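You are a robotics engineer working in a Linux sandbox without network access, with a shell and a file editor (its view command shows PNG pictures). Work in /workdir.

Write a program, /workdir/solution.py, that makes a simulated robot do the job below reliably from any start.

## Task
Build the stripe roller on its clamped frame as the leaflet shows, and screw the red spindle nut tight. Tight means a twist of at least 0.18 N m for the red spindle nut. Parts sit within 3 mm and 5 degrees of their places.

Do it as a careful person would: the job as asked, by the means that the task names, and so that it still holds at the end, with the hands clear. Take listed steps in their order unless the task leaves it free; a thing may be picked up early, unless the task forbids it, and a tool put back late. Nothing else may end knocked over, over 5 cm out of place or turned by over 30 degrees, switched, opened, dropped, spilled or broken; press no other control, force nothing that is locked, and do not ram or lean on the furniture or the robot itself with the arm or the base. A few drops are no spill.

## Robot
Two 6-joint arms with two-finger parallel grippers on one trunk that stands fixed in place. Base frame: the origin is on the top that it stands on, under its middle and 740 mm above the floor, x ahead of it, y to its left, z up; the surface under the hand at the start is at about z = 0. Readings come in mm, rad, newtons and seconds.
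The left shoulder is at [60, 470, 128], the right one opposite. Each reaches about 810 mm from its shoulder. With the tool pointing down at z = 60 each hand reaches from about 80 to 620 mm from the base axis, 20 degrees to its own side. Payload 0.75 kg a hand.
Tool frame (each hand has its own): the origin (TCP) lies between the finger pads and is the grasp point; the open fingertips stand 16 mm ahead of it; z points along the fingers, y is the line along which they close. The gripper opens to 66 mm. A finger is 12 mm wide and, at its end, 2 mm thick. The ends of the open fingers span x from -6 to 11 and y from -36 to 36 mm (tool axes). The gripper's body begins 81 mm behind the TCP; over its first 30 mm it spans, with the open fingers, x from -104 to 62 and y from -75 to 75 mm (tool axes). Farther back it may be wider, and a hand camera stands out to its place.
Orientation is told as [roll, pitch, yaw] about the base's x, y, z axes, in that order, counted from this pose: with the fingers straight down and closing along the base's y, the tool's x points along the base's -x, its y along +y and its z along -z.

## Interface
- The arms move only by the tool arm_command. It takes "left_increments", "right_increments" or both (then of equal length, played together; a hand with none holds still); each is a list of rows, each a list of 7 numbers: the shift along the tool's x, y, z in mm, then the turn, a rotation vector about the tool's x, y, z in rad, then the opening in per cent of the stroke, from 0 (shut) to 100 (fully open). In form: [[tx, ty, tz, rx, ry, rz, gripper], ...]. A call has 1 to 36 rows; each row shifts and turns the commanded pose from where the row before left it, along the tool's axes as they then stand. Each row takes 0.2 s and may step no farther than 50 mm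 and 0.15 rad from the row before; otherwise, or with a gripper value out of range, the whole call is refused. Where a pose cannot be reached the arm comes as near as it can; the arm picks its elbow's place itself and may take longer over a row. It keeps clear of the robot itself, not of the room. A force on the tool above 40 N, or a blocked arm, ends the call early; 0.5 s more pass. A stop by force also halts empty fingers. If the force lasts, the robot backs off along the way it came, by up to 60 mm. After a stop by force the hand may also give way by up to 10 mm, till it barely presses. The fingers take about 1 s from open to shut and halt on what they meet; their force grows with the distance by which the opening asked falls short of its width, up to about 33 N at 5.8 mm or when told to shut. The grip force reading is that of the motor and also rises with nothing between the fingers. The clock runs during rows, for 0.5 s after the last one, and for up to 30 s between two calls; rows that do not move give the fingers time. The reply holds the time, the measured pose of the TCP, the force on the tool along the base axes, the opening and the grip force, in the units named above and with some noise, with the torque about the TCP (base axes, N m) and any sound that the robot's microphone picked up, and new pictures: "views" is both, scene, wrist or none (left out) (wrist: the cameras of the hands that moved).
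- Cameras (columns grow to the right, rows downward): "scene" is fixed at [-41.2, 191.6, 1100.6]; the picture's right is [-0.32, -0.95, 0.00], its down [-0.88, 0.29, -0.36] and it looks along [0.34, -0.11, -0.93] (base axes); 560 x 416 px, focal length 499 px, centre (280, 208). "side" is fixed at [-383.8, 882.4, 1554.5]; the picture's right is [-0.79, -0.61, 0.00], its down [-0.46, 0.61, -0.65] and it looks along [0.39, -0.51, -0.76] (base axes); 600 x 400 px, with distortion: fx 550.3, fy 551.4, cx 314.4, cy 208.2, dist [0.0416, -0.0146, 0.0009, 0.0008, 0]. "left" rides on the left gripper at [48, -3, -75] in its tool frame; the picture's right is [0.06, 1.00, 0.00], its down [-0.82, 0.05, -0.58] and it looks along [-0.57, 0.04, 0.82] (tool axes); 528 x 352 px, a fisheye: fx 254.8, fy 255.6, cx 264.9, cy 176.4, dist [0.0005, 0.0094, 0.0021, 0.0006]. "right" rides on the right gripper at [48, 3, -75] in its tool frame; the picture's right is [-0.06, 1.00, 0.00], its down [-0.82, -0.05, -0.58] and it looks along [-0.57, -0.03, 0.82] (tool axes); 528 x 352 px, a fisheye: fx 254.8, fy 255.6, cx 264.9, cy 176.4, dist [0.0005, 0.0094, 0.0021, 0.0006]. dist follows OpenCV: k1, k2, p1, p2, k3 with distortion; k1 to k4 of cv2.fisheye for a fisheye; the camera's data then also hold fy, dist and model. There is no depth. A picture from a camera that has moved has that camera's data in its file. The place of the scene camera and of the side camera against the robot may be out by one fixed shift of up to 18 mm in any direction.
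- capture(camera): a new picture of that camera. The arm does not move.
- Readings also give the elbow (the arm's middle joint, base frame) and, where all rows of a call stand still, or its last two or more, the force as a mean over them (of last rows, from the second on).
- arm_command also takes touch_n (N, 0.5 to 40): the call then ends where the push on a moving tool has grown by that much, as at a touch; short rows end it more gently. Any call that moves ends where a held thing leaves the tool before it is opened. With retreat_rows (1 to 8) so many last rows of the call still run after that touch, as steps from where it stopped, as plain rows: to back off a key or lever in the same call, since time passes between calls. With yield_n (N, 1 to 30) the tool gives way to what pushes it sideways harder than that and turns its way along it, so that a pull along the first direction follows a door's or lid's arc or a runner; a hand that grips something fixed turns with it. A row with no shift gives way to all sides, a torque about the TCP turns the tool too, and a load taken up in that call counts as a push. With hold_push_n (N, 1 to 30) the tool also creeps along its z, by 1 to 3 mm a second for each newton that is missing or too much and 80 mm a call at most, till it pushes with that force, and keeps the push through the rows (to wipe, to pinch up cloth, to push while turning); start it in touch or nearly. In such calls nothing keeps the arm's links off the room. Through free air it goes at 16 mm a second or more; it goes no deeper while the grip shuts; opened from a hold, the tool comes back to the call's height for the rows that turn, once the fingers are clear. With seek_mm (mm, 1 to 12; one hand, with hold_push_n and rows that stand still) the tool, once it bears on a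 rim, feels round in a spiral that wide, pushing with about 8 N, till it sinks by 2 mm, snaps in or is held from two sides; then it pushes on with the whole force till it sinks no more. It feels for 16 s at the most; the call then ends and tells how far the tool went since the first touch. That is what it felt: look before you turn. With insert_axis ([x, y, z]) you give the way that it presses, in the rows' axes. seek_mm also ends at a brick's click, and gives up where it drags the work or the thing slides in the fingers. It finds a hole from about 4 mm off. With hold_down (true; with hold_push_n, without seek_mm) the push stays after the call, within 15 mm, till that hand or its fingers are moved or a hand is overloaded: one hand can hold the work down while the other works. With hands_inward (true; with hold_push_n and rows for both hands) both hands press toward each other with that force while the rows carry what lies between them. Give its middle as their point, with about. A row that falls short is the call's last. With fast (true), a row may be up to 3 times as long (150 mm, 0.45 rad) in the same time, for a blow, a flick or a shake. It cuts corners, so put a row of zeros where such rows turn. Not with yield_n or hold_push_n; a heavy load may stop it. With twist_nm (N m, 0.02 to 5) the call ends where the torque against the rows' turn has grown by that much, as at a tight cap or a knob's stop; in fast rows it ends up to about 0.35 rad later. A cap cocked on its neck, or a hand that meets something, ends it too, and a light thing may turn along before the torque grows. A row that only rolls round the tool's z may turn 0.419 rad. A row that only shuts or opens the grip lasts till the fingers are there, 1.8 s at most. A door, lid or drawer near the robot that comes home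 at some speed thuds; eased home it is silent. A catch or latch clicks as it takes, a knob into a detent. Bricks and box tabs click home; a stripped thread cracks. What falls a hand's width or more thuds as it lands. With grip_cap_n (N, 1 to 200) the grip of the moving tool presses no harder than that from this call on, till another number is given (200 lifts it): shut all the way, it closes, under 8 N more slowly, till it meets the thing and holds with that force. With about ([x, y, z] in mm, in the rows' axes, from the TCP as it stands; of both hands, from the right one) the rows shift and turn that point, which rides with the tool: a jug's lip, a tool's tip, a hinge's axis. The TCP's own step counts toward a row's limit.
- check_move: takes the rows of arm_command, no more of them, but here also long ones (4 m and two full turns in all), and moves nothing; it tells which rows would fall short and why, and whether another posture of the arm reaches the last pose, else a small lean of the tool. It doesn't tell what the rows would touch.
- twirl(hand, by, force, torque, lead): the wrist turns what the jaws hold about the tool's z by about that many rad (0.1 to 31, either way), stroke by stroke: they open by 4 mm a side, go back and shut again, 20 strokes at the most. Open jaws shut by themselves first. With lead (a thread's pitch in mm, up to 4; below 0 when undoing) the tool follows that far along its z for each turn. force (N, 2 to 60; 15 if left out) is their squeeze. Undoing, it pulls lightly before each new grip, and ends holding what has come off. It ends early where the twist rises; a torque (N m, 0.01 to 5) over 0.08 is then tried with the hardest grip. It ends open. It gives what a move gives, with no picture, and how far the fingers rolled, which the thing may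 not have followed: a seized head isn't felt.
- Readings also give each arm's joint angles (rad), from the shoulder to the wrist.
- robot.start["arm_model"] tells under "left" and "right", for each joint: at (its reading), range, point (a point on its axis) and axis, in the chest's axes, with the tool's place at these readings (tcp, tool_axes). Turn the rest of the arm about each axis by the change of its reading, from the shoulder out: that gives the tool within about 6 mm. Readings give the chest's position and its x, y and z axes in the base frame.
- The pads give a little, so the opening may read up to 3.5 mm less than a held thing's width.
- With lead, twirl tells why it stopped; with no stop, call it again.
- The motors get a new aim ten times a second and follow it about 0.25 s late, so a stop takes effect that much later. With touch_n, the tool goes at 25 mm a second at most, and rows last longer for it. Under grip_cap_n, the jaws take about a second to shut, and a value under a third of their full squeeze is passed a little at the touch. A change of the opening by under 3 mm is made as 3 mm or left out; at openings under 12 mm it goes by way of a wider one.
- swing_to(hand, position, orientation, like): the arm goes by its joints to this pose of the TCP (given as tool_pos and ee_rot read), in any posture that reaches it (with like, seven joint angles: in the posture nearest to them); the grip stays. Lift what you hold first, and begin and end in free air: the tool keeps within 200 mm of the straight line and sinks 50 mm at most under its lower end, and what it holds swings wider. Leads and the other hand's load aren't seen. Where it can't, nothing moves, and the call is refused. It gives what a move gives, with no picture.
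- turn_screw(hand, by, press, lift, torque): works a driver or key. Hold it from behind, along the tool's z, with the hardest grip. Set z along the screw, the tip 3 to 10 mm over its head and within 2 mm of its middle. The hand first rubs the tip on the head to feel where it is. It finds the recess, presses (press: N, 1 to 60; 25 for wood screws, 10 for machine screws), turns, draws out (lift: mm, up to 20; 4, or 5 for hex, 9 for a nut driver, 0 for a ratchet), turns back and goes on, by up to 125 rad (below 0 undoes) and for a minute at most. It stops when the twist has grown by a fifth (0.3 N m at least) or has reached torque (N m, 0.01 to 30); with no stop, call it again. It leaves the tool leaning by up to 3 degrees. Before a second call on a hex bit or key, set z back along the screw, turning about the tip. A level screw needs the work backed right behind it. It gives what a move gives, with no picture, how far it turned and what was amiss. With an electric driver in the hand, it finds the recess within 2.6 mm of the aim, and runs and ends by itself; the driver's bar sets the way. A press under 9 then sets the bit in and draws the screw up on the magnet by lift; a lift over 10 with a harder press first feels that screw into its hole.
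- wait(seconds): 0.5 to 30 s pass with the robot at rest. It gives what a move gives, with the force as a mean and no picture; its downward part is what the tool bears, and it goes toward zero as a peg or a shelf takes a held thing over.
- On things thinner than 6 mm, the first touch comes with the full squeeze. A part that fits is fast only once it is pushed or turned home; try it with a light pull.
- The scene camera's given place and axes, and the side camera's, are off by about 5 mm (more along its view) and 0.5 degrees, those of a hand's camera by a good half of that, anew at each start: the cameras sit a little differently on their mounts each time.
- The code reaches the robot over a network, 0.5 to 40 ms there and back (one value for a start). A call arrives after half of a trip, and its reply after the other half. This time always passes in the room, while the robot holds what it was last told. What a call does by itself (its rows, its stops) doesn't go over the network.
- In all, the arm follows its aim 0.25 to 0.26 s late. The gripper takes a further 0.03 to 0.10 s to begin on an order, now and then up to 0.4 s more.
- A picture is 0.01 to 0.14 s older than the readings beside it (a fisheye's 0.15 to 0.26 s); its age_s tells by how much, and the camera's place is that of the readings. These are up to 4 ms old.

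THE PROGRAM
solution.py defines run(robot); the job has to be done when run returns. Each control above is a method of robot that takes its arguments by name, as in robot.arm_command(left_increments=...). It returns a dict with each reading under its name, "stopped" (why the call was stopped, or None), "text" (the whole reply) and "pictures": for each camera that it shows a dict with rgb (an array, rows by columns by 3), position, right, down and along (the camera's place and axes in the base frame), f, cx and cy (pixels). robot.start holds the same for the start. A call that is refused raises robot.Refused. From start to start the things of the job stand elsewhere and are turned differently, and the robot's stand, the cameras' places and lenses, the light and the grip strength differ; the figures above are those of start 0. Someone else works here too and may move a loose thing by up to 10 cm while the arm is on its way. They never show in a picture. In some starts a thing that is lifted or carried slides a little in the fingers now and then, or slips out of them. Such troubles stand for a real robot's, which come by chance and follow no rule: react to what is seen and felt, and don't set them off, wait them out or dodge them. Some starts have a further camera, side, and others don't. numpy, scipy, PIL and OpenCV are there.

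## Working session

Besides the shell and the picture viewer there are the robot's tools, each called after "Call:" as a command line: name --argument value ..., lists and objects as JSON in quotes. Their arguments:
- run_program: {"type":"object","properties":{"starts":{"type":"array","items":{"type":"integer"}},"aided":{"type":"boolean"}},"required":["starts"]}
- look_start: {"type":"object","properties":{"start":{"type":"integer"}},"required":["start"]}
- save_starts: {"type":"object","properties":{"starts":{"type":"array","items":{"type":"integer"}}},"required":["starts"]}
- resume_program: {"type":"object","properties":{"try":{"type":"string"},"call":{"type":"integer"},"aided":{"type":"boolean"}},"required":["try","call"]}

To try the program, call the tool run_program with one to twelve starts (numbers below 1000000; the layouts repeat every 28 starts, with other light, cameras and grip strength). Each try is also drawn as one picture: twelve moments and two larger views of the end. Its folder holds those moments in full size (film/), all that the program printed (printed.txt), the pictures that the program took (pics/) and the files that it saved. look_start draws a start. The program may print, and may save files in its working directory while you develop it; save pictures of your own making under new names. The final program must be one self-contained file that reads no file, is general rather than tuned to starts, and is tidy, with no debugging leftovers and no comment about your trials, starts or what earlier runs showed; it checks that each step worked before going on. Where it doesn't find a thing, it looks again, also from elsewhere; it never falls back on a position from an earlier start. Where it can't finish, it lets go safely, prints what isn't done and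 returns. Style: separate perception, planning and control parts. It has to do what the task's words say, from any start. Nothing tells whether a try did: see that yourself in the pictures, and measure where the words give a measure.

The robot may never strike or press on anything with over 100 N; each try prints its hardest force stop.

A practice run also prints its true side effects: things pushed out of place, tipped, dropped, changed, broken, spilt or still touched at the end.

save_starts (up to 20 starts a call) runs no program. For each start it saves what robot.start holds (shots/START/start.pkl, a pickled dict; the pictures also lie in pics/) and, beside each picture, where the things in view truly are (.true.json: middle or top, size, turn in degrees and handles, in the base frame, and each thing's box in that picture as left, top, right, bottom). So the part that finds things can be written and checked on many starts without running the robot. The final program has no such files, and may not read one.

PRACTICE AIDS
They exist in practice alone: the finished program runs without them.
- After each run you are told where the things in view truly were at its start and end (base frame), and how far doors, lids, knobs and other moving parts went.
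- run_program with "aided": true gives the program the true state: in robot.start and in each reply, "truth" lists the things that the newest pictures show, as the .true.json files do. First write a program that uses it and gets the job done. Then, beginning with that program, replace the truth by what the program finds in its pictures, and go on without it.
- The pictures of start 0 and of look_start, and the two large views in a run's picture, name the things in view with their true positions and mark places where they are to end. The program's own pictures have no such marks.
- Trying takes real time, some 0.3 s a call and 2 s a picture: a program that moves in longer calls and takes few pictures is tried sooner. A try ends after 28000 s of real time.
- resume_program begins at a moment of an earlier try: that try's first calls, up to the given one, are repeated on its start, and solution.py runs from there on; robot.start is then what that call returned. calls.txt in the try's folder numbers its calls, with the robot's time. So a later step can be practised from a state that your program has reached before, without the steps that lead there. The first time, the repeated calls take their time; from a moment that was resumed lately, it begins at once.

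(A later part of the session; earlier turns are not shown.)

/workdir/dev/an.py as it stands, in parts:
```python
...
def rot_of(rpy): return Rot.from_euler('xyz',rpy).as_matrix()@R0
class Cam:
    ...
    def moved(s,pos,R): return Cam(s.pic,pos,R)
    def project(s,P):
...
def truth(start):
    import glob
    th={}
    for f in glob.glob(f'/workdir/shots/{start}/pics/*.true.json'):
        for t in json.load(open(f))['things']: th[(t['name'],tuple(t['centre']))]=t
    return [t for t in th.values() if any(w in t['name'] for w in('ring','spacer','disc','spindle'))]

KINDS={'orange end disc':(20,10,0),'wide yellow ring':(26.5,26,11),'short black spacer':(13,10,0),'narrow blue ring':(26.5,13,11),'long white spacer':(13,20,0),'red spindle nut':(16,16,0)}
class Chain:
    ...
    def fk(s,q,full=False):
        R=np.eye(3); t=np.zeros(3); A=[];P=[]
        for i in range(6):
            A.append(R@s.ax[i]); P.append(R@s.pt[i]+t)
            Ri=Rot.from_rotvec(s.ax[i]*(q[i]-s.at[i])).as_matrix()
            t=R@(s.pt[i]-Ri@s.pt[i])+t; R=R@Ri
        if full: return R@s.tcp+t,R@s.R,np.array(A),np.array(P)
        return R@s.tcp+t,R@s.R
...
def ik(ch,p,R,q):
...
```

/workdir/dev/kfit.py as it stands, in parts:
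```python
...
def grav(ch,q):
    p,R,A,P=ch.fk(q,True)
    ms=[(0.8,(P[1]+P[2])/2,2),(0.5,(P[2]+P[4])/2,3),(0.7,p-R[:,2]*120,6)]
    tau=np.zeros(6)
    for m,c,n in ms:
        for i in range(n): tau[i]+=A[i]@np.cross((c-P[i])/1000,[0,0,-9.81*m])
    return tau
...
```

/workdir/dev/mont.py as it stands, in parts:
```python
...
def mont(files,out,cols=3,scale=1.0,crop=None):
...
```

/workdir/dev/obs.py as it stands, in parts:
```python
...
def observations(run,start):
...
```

```bash
cd /workdir; ls runs/009*; grep -v '^ *[0-9]* t=' runs/009_start28/printed.txt | cut -c1-200; python3 - <<'EOF'
import sys; sys.path.insert(0,'dev')
from an import *; from mont import mont
L=pickle.load(open('runs/009_start28/log.pkl','rb'))
for i in range(58,82): print(i,L[i][0],list(L[i][2].get('pictures',{})),L[i][2].get('right_tool_pos'),L[i][2].get('left_tool_pos'))
EOF
```

```text
runs/009_start28:
calls.txt
film
film.png
log.pkl
pics
printed.txt
solution.py

runs/009_start56:
pics
printed.txt
solution.py
........................................................................................................................................................................................................
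58 arm_command [] [191.0, -228.9, 239.4] [300.9, 470.3, 324.5]
59 arm_command ['right'] [191.9, -227.6, 92.9] [300.9, 470.3, 324.5]
60 arm_command ['right'] [192.2, -228.8, 52.9] [300.9, 470.3, 324.5]
61 arm_command [] [190.4, -233.1, 84.6] [300.9, 470.3, 324.5]
62 arm_command ['right'] [202.3, -117.0, 90.5] [300.9, 470.3, 324.5]
63 arm_command ['right'] [203.6, -112.8, 55.7] [300.9, 470.3, 324.5]
64 arm_command [] [202.7, -115.7, 83.0] [300.9, 470.3, 324.5]
65 arm_command ['right'] [213.8, -22.0, 89.4] [300.9, 470.3, 324.5]
66 arm_command ['right'] [215.2, -17.2, 52.4] [300.9, 470.3, 324.5]
67 arm_command [] [213.7, -21.7, 75.7] [300.9, 470.3, 324.5]
68 arm_command [] [216.3, -97.3, 231.6] [300.9, 470.3, 324.5]
69 arm_command ['scene', 'right'] [330.4, -125.8, 234.9] [300.9, 470.3, 324.5]
70 arm_command [] [330.5, -125.6, 235.2] [279.0, 202.9, 297.8]
71 arm_command ['left'] [330.6, -125.4, 235.4] [260.9, 100.2, 254.2]
72 arm_command ['left'] [330.8, -125.4, 235.7] [290.1, 4.5, 222.5]
73 arm_command ['left'] [330.9, -125.4, 235.7] [304.2, -33.3, 192.4]
74 arm_command ['scene', 'left'] [335.9, -129.6, 235.5] [308.1, -52.6, 162.5]
75 arm_command ['left'] [331.7, -126.0, 235.9] [259.3, 96.6, 254.9]
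76 arm_command [] [331.9, -125.8, 233.5] [259.1, 97.1, 254.4]
77 capture ['left'] None None
78 capture ['side'] None None
79 capture ['scene'] None None
80 arm_command [] [302.6, -296.8, 279.3] [259.1, 97.6, 254.2]
81 arm_command [] [302.4, -297.1, 278.6] [259.8, 121.0, 198.1]
```

```bash
cd /workdir && ls -la --time-style=full-iso runs/009_start56 runs/009_start28 | cut -c1-120; ls runs/009_start56/pics | wc -l; cut -c1-220 runs/009_start56/printed.txt | tail -8; ps aux | head -20
```

```text
runs/009_start28:
total 42784
drwxr-xr-x 4 agent agent     4096 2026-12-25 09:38:12.910048385 +0000 .
drwxr-xr-x 9 agent agent     4096 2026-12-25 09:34:18.242048385 +0000 ..
-rw-r--r-- 1 agent agent     2097 1970-01-01 00:00:00.000000000 +0000 calls.txt
drwxr-xr-x 2 agent agent     4096 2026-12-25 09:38:12.854048385 +0000 film
-rw-r--r-- 1 agent agent  1326642 1970-01-01 00:00:00.000000000 +0000 film.png
-rw-r--r-- 1 agent agent 42435961 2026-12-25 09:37:58.454048385 +0000 log.pkl
drwxr-xr-x 2 agent agent     4096 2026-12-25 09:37:58.156586961 +0000 pics
-rw-r--r-- 1 agent agent    13125 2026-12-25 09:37:58.454048385 +0000 printed.txt
-rw-r--r-- 1 agent agent     6313 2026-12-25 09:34:17.782319916 +0000 solution.py

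runs/009_start56:
total 36
drwxr-xr-x 4 agent agent 4096 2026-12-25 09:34:19.134048385 +0000 .
drwxr-xr-x 9 agent agent 4096 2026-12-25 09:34:18.242048385 +0000 ..
drwxr-xr-x 2 agent agent 4096 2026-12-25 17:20:59.018048385 +0000 .link
drwxr-xr-x 2 agent agent 4096 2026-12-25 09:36:52.861813547 +0000 pics
-rw-r--r-- 1 agent agent 9788 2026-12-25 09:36:55.550159471 +0000 printed.txt
-rw-r--r-- 1 agent agent 6313 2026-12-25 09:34:18.251371303 +0000 solution.py
108
infeasible left [260, 100, 260] 
infeasible left [290, 0, 230] 
infeasible left [305, -40, 200] 
infeasible left [305, -60, 170] 
infeasible left [260, 100, 260] 
 70 t=109.3 right  pos [ 328.6 -128.   236.3] err [-1.4 -3.   1.3] rerr [0.47 0.21 0.  ] F [-2.6, -3.3, -2.7] op 65.9 0.1 None
 74 t=112.3 right  pos [ 302.  -300.8  282.7] err [ 2.  -0.8  2.7] rerr [ 1.02 -0.27  0.64] F [4.9, 3.8, 2.4] op 65.9 0.0 None
infeasible left [260, 120, 200] 
USER       PID %CPU %MEM    VSZ   RSS TTY      STAT START   TIME COMMAND
root         1  0.0  0.2  61704 10932 ?        S<Ll 09:02   0:20 /process_api --firecracker-init --addr 0.0.0.0:2024 --max-ws-buffer-size 32768 --block-local-connections --log-vsock-port 5002 --control-vsock-port 5001 --listen-vsock-port 2024 --tcp-readiness-only --auth-required
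root         2  0.0  0.0      0     0 ?        S    09:02   0:00 [kthreadd]
root         3  0.0  0.0      0     0 ?        S    09:02   0:00 [pool_workqueue_release]
root         4  0.0  0.0      0     0 ?        I<   09:02   0:00 [kworker/R-rcu_gp]
root         5  0.0  0.0      0     0 ?        I<   09:02   0:00 [kworker/R-sync_wq]
root         6  0.0  0.0      0     0 ?        I<   09:02   0:00 [kworker/R-kvfree_rcu_reclaim]
root         7  0.0  0.0      0     0 ?        I<   09:02   0:00 [kworker/R-slub_flushwq]
root         8  0.0  0.0      0     0 ?        I<   09:02   0:00 [kworker/R-netns]
root         9  0.0  0.0      0     0 ?        I    09:02   0:00 [kworker/0:0-cgroup_pidlist_destroy]
root        10  0.0  0.0      0     0 ?        I<   09:02   0:00 [kworker/0:0H-kblockd]
root        13  0.0  0.0      0     0 ?        I<   09:02   0:00 [kworker/R-mm_percpu_wq]
root        14  0.0  0.0      0     0 ?        S    09:02   0:00 [ksoftirqd/0]
root        15  0.0  0.0      0     0 ?        I    09:02   0:00 [rcu_preempt]
root        16  0.0  0.0      0     0 ?        S    09:02   0:00 [rcu_exp_par_gp_kthread_worker/0]
root        17  0.0  0.0      0     0 ?        S    09:02   0:00 [rcu_exp_gp_kthread_worker]
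root        18  0.0  0.0      0     0 ?        S    09:02   0:00 [migration/0]
root        19  0.0  0.0      0     0 ?        I<   09:02   0:00 [kworker/R-vmap_drain]
root        20  0.0  0.0      0     0 ?        I<   09:02   0:00 [kworker/R-vmap_drain_helpers]
root        21  0.0  0.0      0     0 ?        S    09:02   0:00 [cpuhp/0]
```

```bash
cd /workdir && cut -c1-200 runs/009_start56/printed.txt | tail -14 | head -7; python3 - <<'EOF'
import sys; sys.path.insert(0,'dev')
from an import *; from mont import mont
s=pickle.load(open('shots/56/start.pkl','rb')); print(s['left_tool_pos'],s['left_joint angles'], s['left_ee_rot'])
import collections
for i in range(88):
    s=pickle.load(open(f'shots/{i}/start.pkl','rb'))
    if abs(s['left_tool_pos'][0]-300)>5 or abs(s['left_tool_pos'][2]-325)>3 or s['right_tool_pos'][2]>365: print(i,s['left_tool_pos'],s['left_joint angles'][5],s['right_tool_pos'],s['right_joint angles'][5],end='|')
L=pickle.load(open('runs/009_start28/log.pkl','rb'))
P=lambda i,c: L[i][2]['pictures'][c]['rgb']
mont([P(60,'right'),P(63,'right'),P(66,'right'),P(69,'right'),P(73,'left')[::-1,::-1],P(74,'left')[::-1,::-1]],'tmp/a.png',2,1.5)
mont([P(75,'left')[::-1,::-1],P(77,'left')[::-1,::-1],P(74,'scene'),P(78,'side')],'tmp/b.png',2,1.4)
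EOF
```

```text
 65 t=101.5 right  pos [171.9 -22.   80.8] err [-40.1  -4.   -9.2] rerr [-1.23  1.   10.28] F [-3.0, -9.1, -1.3] op 65.9 0.1 None
 66 t=102.8 right  pos [172.5 -18.5  44.7] err [-39.5  -0.5  -5.3] rerr [-0.91  0.87 10.28] F [0.4, -0.2, 2.2] op 65.9 0.0 None
 67 t=103.8 right  pos [171.5 -22.9  67.7] err [-40.5  -4.9 -22.3] rerr [-2.69  1.58 10.44] F [0.8, 0.6, -4.3] op 65.9 0.0 None
 68 t=105.5 right  pos [186.8 -96.4 223.7] err [-25.2   3.6 -16.3] rerr [-2.56  1.62 10.63] F [0.5, -0.1, -5.0] op 65.9 0.1 None
 69 t=107.3 right  pos [214.2 -69.2 222.1] err [-115.8   55.8  -12.9] rerr [-0.87  2.81 43.39] F [4.6, 10.7, 3.5] op 65.9 0.0 stopped in row 7 (right hand): the arm was blocked (hand on the other arm)
infeasible left [280, 200, 300] 
infeasible left [260, 100, 260] 
[282.9, 58.3, 303.3] [1.075, 0.595, 0.0, 0.414, 0.0, 2.15, 1.07] [0.016, 0.007, -0.003]
8 [396.6, 470.7, 300.7] 1.822 [335.2, -462.7, 305.8] 1.822|10 [300.5, 470.3, 340.4] 1.953 [316.1, -452.0, 344.8] 1.963|17 [396.8, 470.9, 300.3] 1.822 [291.2, -200.6, 304.5] 1.848|18 [300.2, 470.4, 325.4] 1.901 [265.4, -323.8, 372.9] 2.061|19 [300.4, 470.1, 334.9] 1.936 [273.5, -317.0, 339.9] 1.944|21 [396.8, 469.5, 300.9] 1.824 [286.5, -381.6, 305.9] 1.834|25 [301.2, 469.5, 341.7] 1.958 [300.3, -434.9, 346.3] 1.972|30 [300.7, 469.6, 331.1] 1.922 [285.5, -378.7, 335.5] 1.934|32 [396.6, 470.0, 301.1] 1.824 [321.4, -403.1, 305.5] 1.824|33 [300.5, 470.4, 340.3] 1.953 [300.9, -290.9, 345.9] 1.967|34 [300.6, 470.2, 324.7] 1.901 [262.7, -357.7, 370.1] 2.059|35 [300.4, 470.0, 325.0] 1.901 [270.8, -318.8, 369.2] 2.049|36 [300.8, 470.5, 336.1] 1.937 [288.6, -303.9, 339.6] 1.941|37 [396.5, 471.3, 300.2] 1.82 [312.6, -277.8, 305.0] 1.827|39 [396.6, 471.0, 300.3] 1.82 [291.9, -382.2, 306.0] 1.831|40 [396.7, 471.1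, 300.3] 1.82 [292.5, -414.9, 305.2] 1.836|41 [300.8, 470.4, 324.8] 1.901 [239.9, -343.2, 368.4] 2.058|42 [300.7, 470.1, 330.5] 1.92 [280.3, -310.8, 336.0] 1.929|45 [279.4, 72.4, 303.3] 2.054 [289.4, -203.6, 304.6] 1.847|47 [299.8, 470.0, 324.7] 1.901 [287.7, -355.7, 370.9] 2.058|52 [300.8, 470.5, 333.6] 1.929 [283.8, -349.4, 339.1] 1.944|53 [300.6, 469.7, 324.9] 1.901 [251.6, -387.5, 367.4] 2.058|54 [300.5, 470.0, 325.4] 1.901 [271.7, -318.2, 366.0] 2.039|56 [282.9, 58.3, 303.3] 2.15 [288.7, -203.9, 304.8] 1.843|57 [397.0, 469.5, 300.1] 1.82 [320.6, -320.4, 304.8] 1.824|58 [396.7, 469.8, 300.2] 1.82 [280.6, -349.7, 305.3] 1.831|59 [300.2, 470.6, 337.5] 1.944 [277.2, -417.6, 342.7] 1.969|60 [396.7, 469.8, 300.8] 1.824 [337.7, -417.0, 305.5] 1.822|64 [396.5, 470.7, 300.3] 1.82 [343.7, -461.4, 305.5] 1.822|65 [396.6, 471.2, 300.2] 1.82 [307.7, -283.4, 304.8] 1.826|67 [300.5, 470.6, 325.3] 1.899 [254.1, -393.6, 389.1] 2.138|68 [396.8, 471.2, 300.1] 1.82 [304.3, -393.5, 305.3] 1.829|73 [397.0, 470.9, 300.4] 1.824 [317.3, -272.4, 304.7] 1.829|75 [300.2, 470.1, 324.9] 1.901 [261.6, -327.0, 366.4] 2.04|77 [396.5, 469.5, 300.5] 1.822 [295.2, -426.9, 305.3] 1.836|81 [396.9, 469.4, 300.6] 1.822 [342.1, -368.6, 305.6] 1.822|82 [300.7, 470.0, 345.1] 1.969 [290.4, -301.4, 350.4] 1.983|83 [300.4, 470.0, 325.1] 1.901 [234.6, -346.5, 377.0] 2.093|85 [396.9, 469.6, 300.2] 1.82 [297.3, -338.2, 304.9] 1.824|86 [396.6, 469.6, 299.9] 1.82 [287.9, -303.5, 305.4] 1.824|
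```

View /workdir/tmp/a.png

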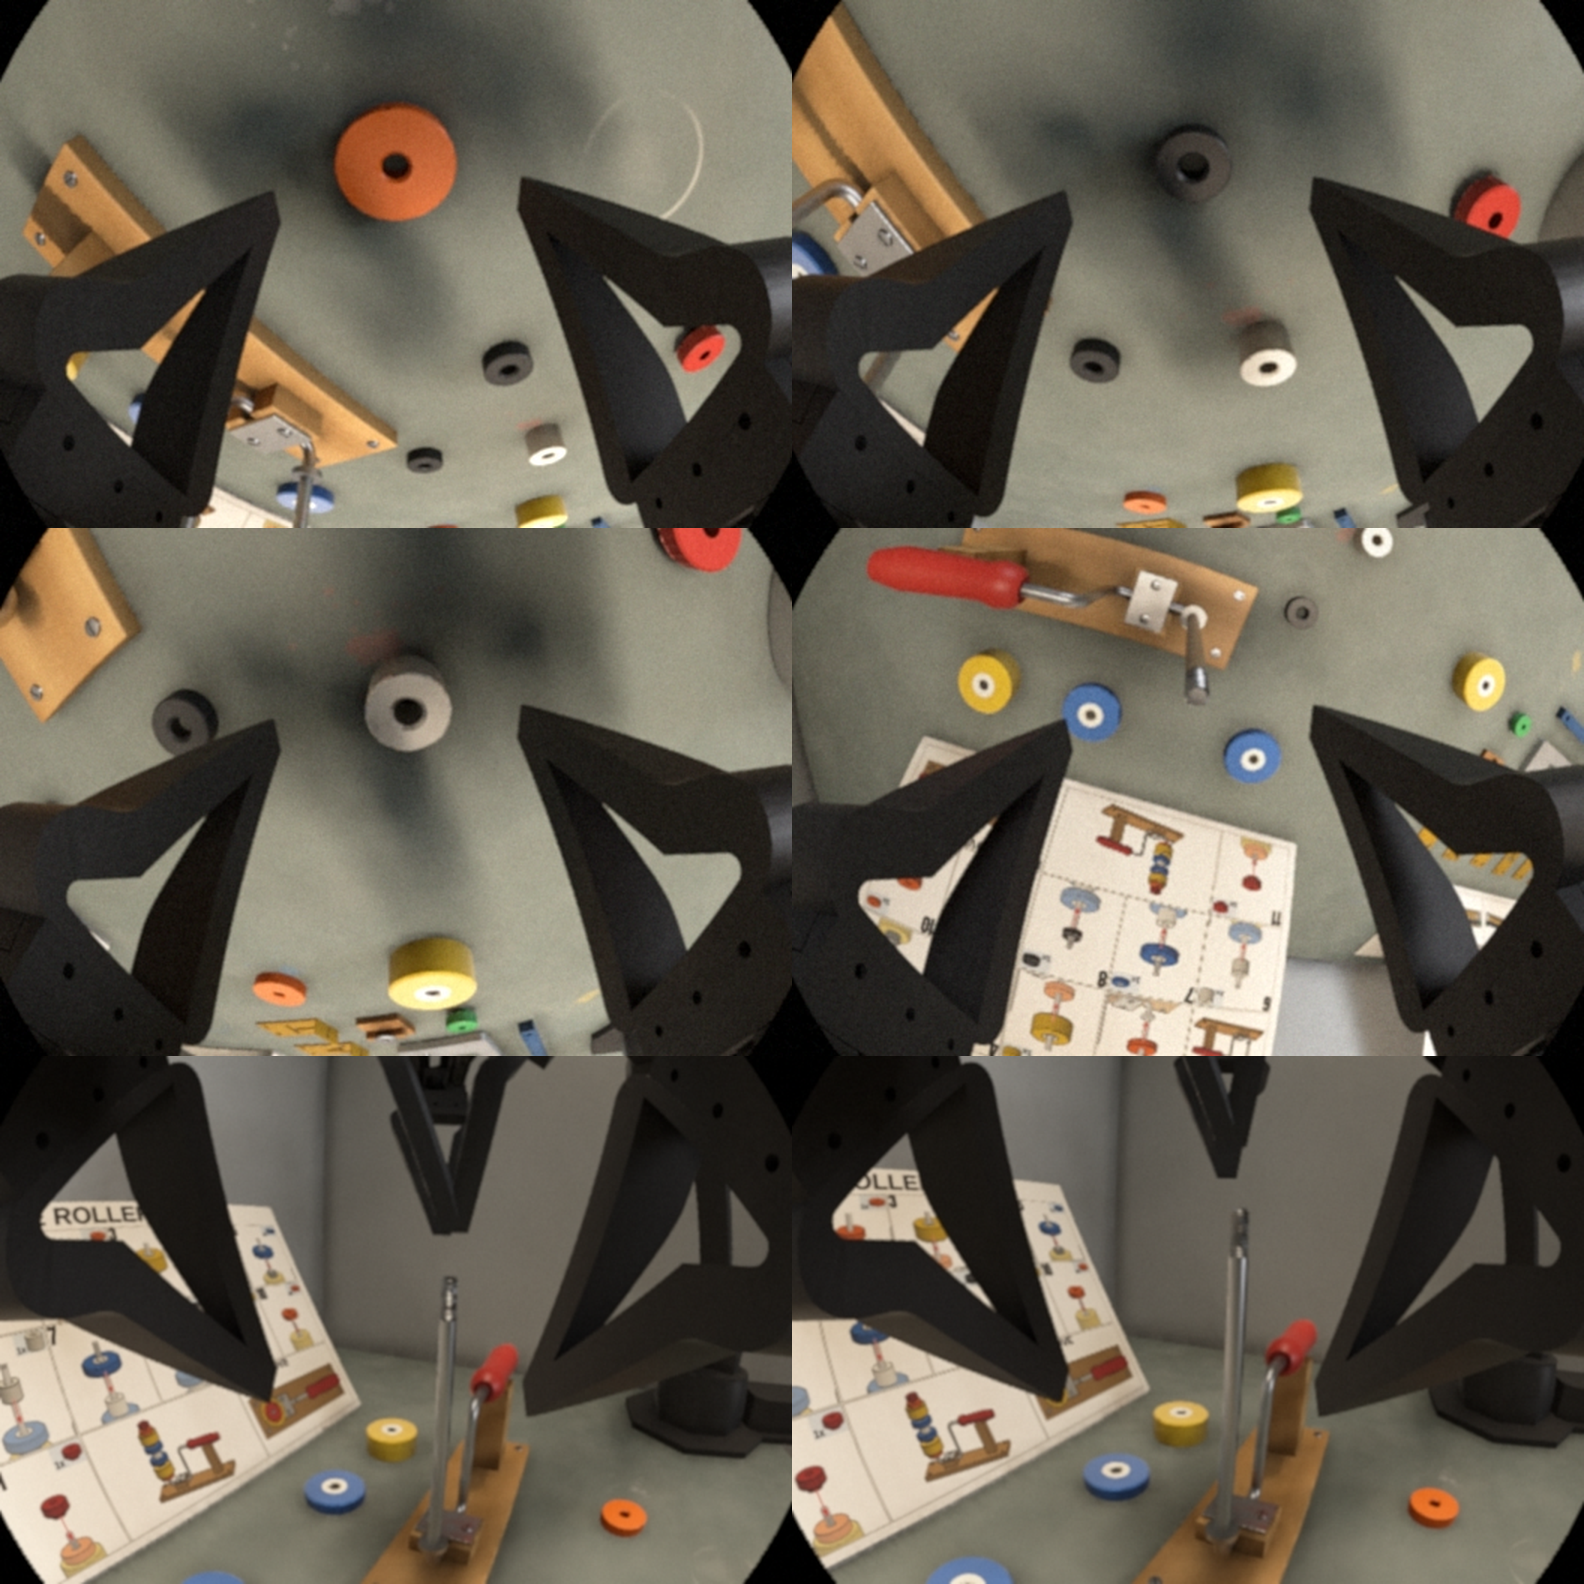

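View /workdir/tmp/b.png

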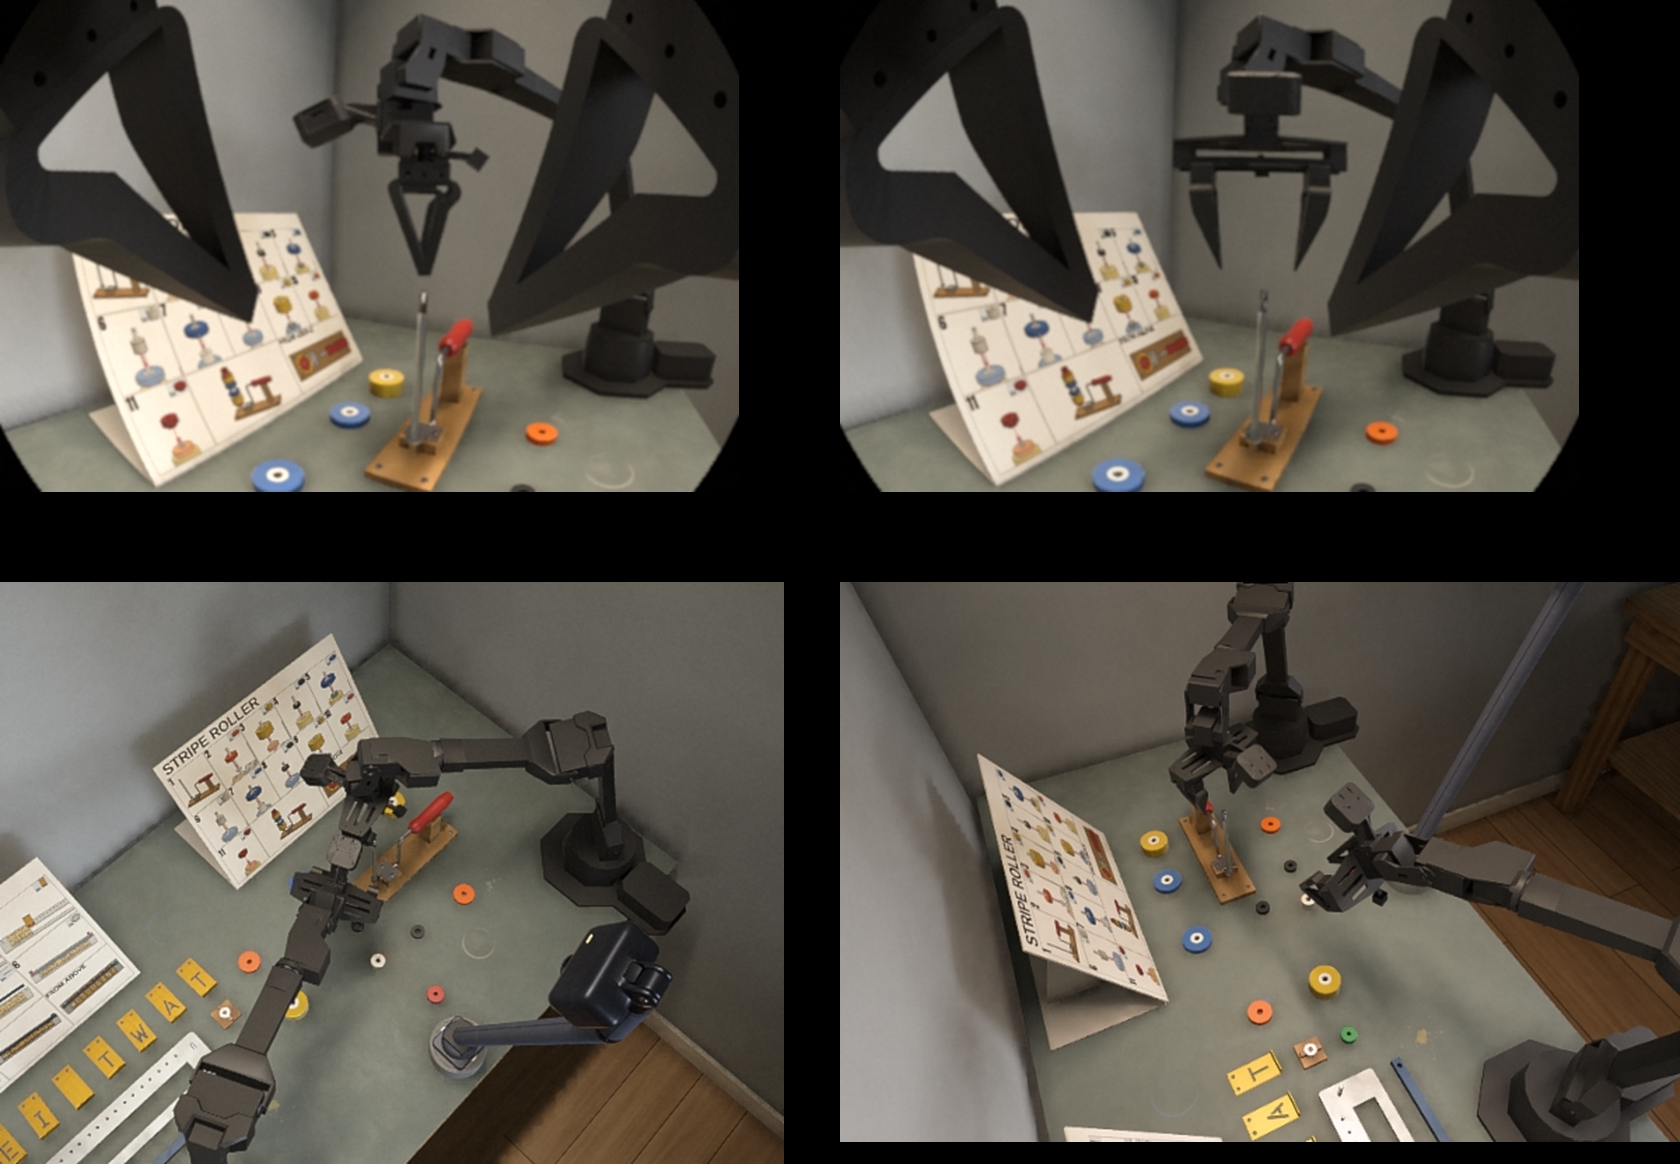

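```bash
cd /workdir && cat > dev/kfit2.py <<'EOF'
import sys; sys.path.insert(0,'dev')
from an import *
from obs import observations
from kfit import grav
np.set_printoptions(linewidth=200,suppress=True)
import os
run,s='009_start28',28
L=pickle.load(open(f'runs/{run}/log.pkl','rb')); T=truth(s)
if not os.path.exists('tmp/obs28.pkl'): pickle.dump(observations(run,s)[2],open('tmp/obs28.pkl','wb'))
O=pickle.load(open('tmp/obs28.pkl','rb'))
for k in KINDS:
    x=[q['rr'] for q in O if q['name']==k and q['d']<250]
    if x: print(k,len(x),np.mean(x,0).round(2),np.std(x,0).round(2))
out={}
for h in ('right','left'):
  ch=Chain(L[0][2],h); o=[q for q in O if q['h']==h]
  ids=sorted({q['i'] for q in o})
  Q={};S={};prev=None;sg=np.zeros(6)
  for i,l in enumerate(L):
      if h+'_tool_pos' not in l[2]: continue
      q=ik(ch,np.array(l[2][h+'_tool_pos']),rot_of(l[2][h+'_ee_rot']),np.array(l[2][h+'_joint angles'])[ch.idx])
      if prev is not None: sg=np.clip(sg+(q-prev)/0.003,-1,1)
      Q[i]=q;S[i]=sg.copy();prev=q
  G={i:grav(ch,Q[i]) for i in ids}
  cams={i:Cam(L[i][2]['pictures'][h]) for i in ids}
  for mode in ('off','off+comp','off+comp+play'):
    def poses(x,i):
        dq=np.radians(x[:6]+x[12:18]*G[i]+x[18:24]*S[i])
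        p0,Ra=ch.fk(Q[i]); p1,Rb=ch.fk(Q[i]+dq); D=Rb@Ra.T
        c=cams[i]; pos=p1+D@(c.pos-p0)+Rb@x[6:9]; R=D@c.R@Rot.from_rotvec(np.radians(x[9:12])).as_matrix()
        return c.moved(pos,R),p1-p0,np.degrees(Rot.from_matrix(D).as_rotvec())
    def res(x):
        P=np.array([np.r_[t['centre'][:2],KINDS[t['name']][1]] for t in T]); P[:,:2]+=x[24:].reshape(-1,2)
        cc={i:poses(x,i)[0] for i in ids}
        r=[cc[q['i']].project(P[q['j']])-q['px'] for q in o]
        return np.r_[np.ravel(r)/0.3,x[:6]/3,x[6:9]/2,x[9:12]/0.4,x[12:18]/(2 if 'comp' in mode else 1e-3),x[18:24]/(.5 if 'play' in mode else 1e-3),x[24:]/0.3]
    f=least_squares(res,np.zeros(24+2*len(T)),loss='soft_l1',x_scale='jac',max_nfev=25)
    r=f.fun[:2*len(o)].reshape(-1,2)*0.3
    print(h,mode,len(ids),len(o),'rms',np.sqrt((r**2).mean(0)).round(2),'med',np.median(abs(r),0).round(2),'off',f.x[:6].round(2),'mount',f.x[6:12].round(2),'compl',f.x[12:18].round(2),'play',f.x[18:24].round(3))
  if h=='right':
    for i in ids[18:42]: print('   ',i,S[i].round(1),np.mean([r[k] for k,q in enumerate(o) if q['i']==i],0).round(2))
  for i,l in enumerate(L):
      if h in l[2].get('pictures',{}) and h+'_tool_pos' in l[2]:
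          G[i]=grav(ch,Q[i]); cams[i]=Cam(l[2]['pictures'][h]); c=poses(f.x,i)[0]; out[h,i]=(c.pos,c.R)
          dq=np.radians(f.x[:6]+f.x[12:18]*G[i]+f.x[18:24]*S[i]); out[h,'tool',i]=ch.fk(Q[i]+dq)
  for i in Q:
      dq=np.radians(f.x[:6]+f.x[12:18]*grav(ch,Q[i])+f.x[18:24]*S[i]); out[h,'tool',i]=ch.fk(Q[i]+dq,True)
pickle.dump(out,open('tmp/poses28.pkl','wb'))
EOF
timeout 550 python3 dev/kfit2.py
```

```text
red spindle nut 2 [3.86] [0.02]
right off 41 92 rms [0.29 0.23] med [0.12 0.1 ] off [-0.12  0.16 -0.04  0.12  0.02  0.94] mount [-0.37 -0.41 -0.18  0.04  0.07  0.07] compl [ 0.  0. -0. -0. -0. -0.] play [-0.  0. -0.  0.  0. -0.]
right off+comp 41 92 rms [0.27 0.21] med [0.1  0.11] off [-0.13  0.06  0.48  0.11 -0.05  0.9 ] mount [-0.83 -0.33 -1.17  0.08  0.06  0.06] compl [ 0.    0.03 -0.16 -0.46 -0.08  0.  ] play [-0. -0. -0.  0.  0.  0.]
right off+comp+play 41 92 rms [0.27 0.2 ] med [0.11 0.12] off [-0.13  0.06  0.48  0.11 -0.05  0.89] mount [-0.76 -0.36 -1.12  0.07  0.06  0.06] compl [ 0.    0.03 -0.15 -0.4   0.1   0.01] play [-0.006 -0.007  0.005  0.008  0.014 -0.004]
    20 [-1.  1. -1.  1. -1. -1.] [0.2  0.09]
    21 [ 1.  1. -1. -1.  1.  1.] [ 0.13 -0.27]
    23 [ 1.   0.7 -0.7 -1.   1.   1. ] [ 0.01 -0.11]
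    25 [-1.   1.  -0.9 -0.7  0.8 -1. ] [ 0.03 -0.13]
    27 [-1.  -1.   1.  -0.7 -1.  -1. ] [ 0.06 -0.03]
    29 [-0.7  1.  -1.  -1.   1.  -0.7] [-0.03  0.27]
    31 [-0.8  1.   1.  -1.  -1.  -0.8] [0.12 0.04]
    33 [-0.   1.  -1.  -1.   1.  -0.1] [-0.02  0.06]
    35 [ 1.   0.7 -0.8 -0.7  1.   1. ] [-0.08  0.12]
    37 [-1.   0.6 -1.  -1.   1.  -1. ] [-0.07  0.12]
    39 [-1. -1.  1. -1. -1. -1.] [0.01 0.  ]
    41 [-1.  1. -1. -1.  1. -1.] [-0.22 -0.07]
    43 [-0.9  1.   1.  -1.  -1.  -0.9] [-0.09 -0.05]
    45 [-1.   0.8 -1.  -1.   1.  -1. ] [-0.09 -0.15]
    47 [-1.  1. -1.  1.  1. -1.] [-0.12 -0.08]
    49 [-0.9 -1.   1.   0.9 -1.  -0.9] [-0.06 -0.01]
    51 [-0.9 -1.   1.   1.  -1.  -1. ] [-0.06  0.11]
    53 [ 1.  -0.9  0.7 -1.  -0.5  1. ] [ 0.05 -0.11]
    55 [ 0.9  1.  -1.  -0.6  1.   0.5] [-0.07 -0.14]
    57 [ 1.   1.  -1.  -0.8  1.   1. ] [ 0.08 -0.05]
    62 [ 1.  1. -1. -1.  1.  1.] [-0.8  -0.38]
    63 [ 1.   1.   1.  -1.  -1.   0.8] [-1.49  0.04]
    69 [-1.   1.  -1.   0.8  1.   1. ] [-0.06  0.08]
left off 12 17 rms [0.27 0.23] med [0.14 0.2 ] off [-0.09 -0.14 -0.01 -0.32  0.82 -1.08] mount [-4.63  1.39  1.92  0.02  0.23  0.13] compl [-0. -0.  0. -0.  0.  0.] play [-0. -0. -0.  0.  0. -0.]
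left off+comp 12 17 rms [0.11 0.18] med [0.09 0.12] off [-0.08  0.82 -0.66 -0.34  0.93 -1.09] mount [-4.12  1.47  0.05  0.05  0.2   0.11] compl [ 0.   -0.11  0.1  -0.99 -0.71 -0.  ] play [-0. -0.  0.  0.  0. -0.]
left off+comp+play 12 17 rms [0.1  0.15] med [0.06 0.11] off [-0.05  0.85 -0.77 -0.34  0.92 -1.06] mount [-4.61  1.52 -0.13  0.12  0.21  0.12] compl [ 0.   -0.11  0.14 -0.74 -0.66  0.  ] play [-0.017  0.002  0.015  0.02   0.022 -0.013]
```

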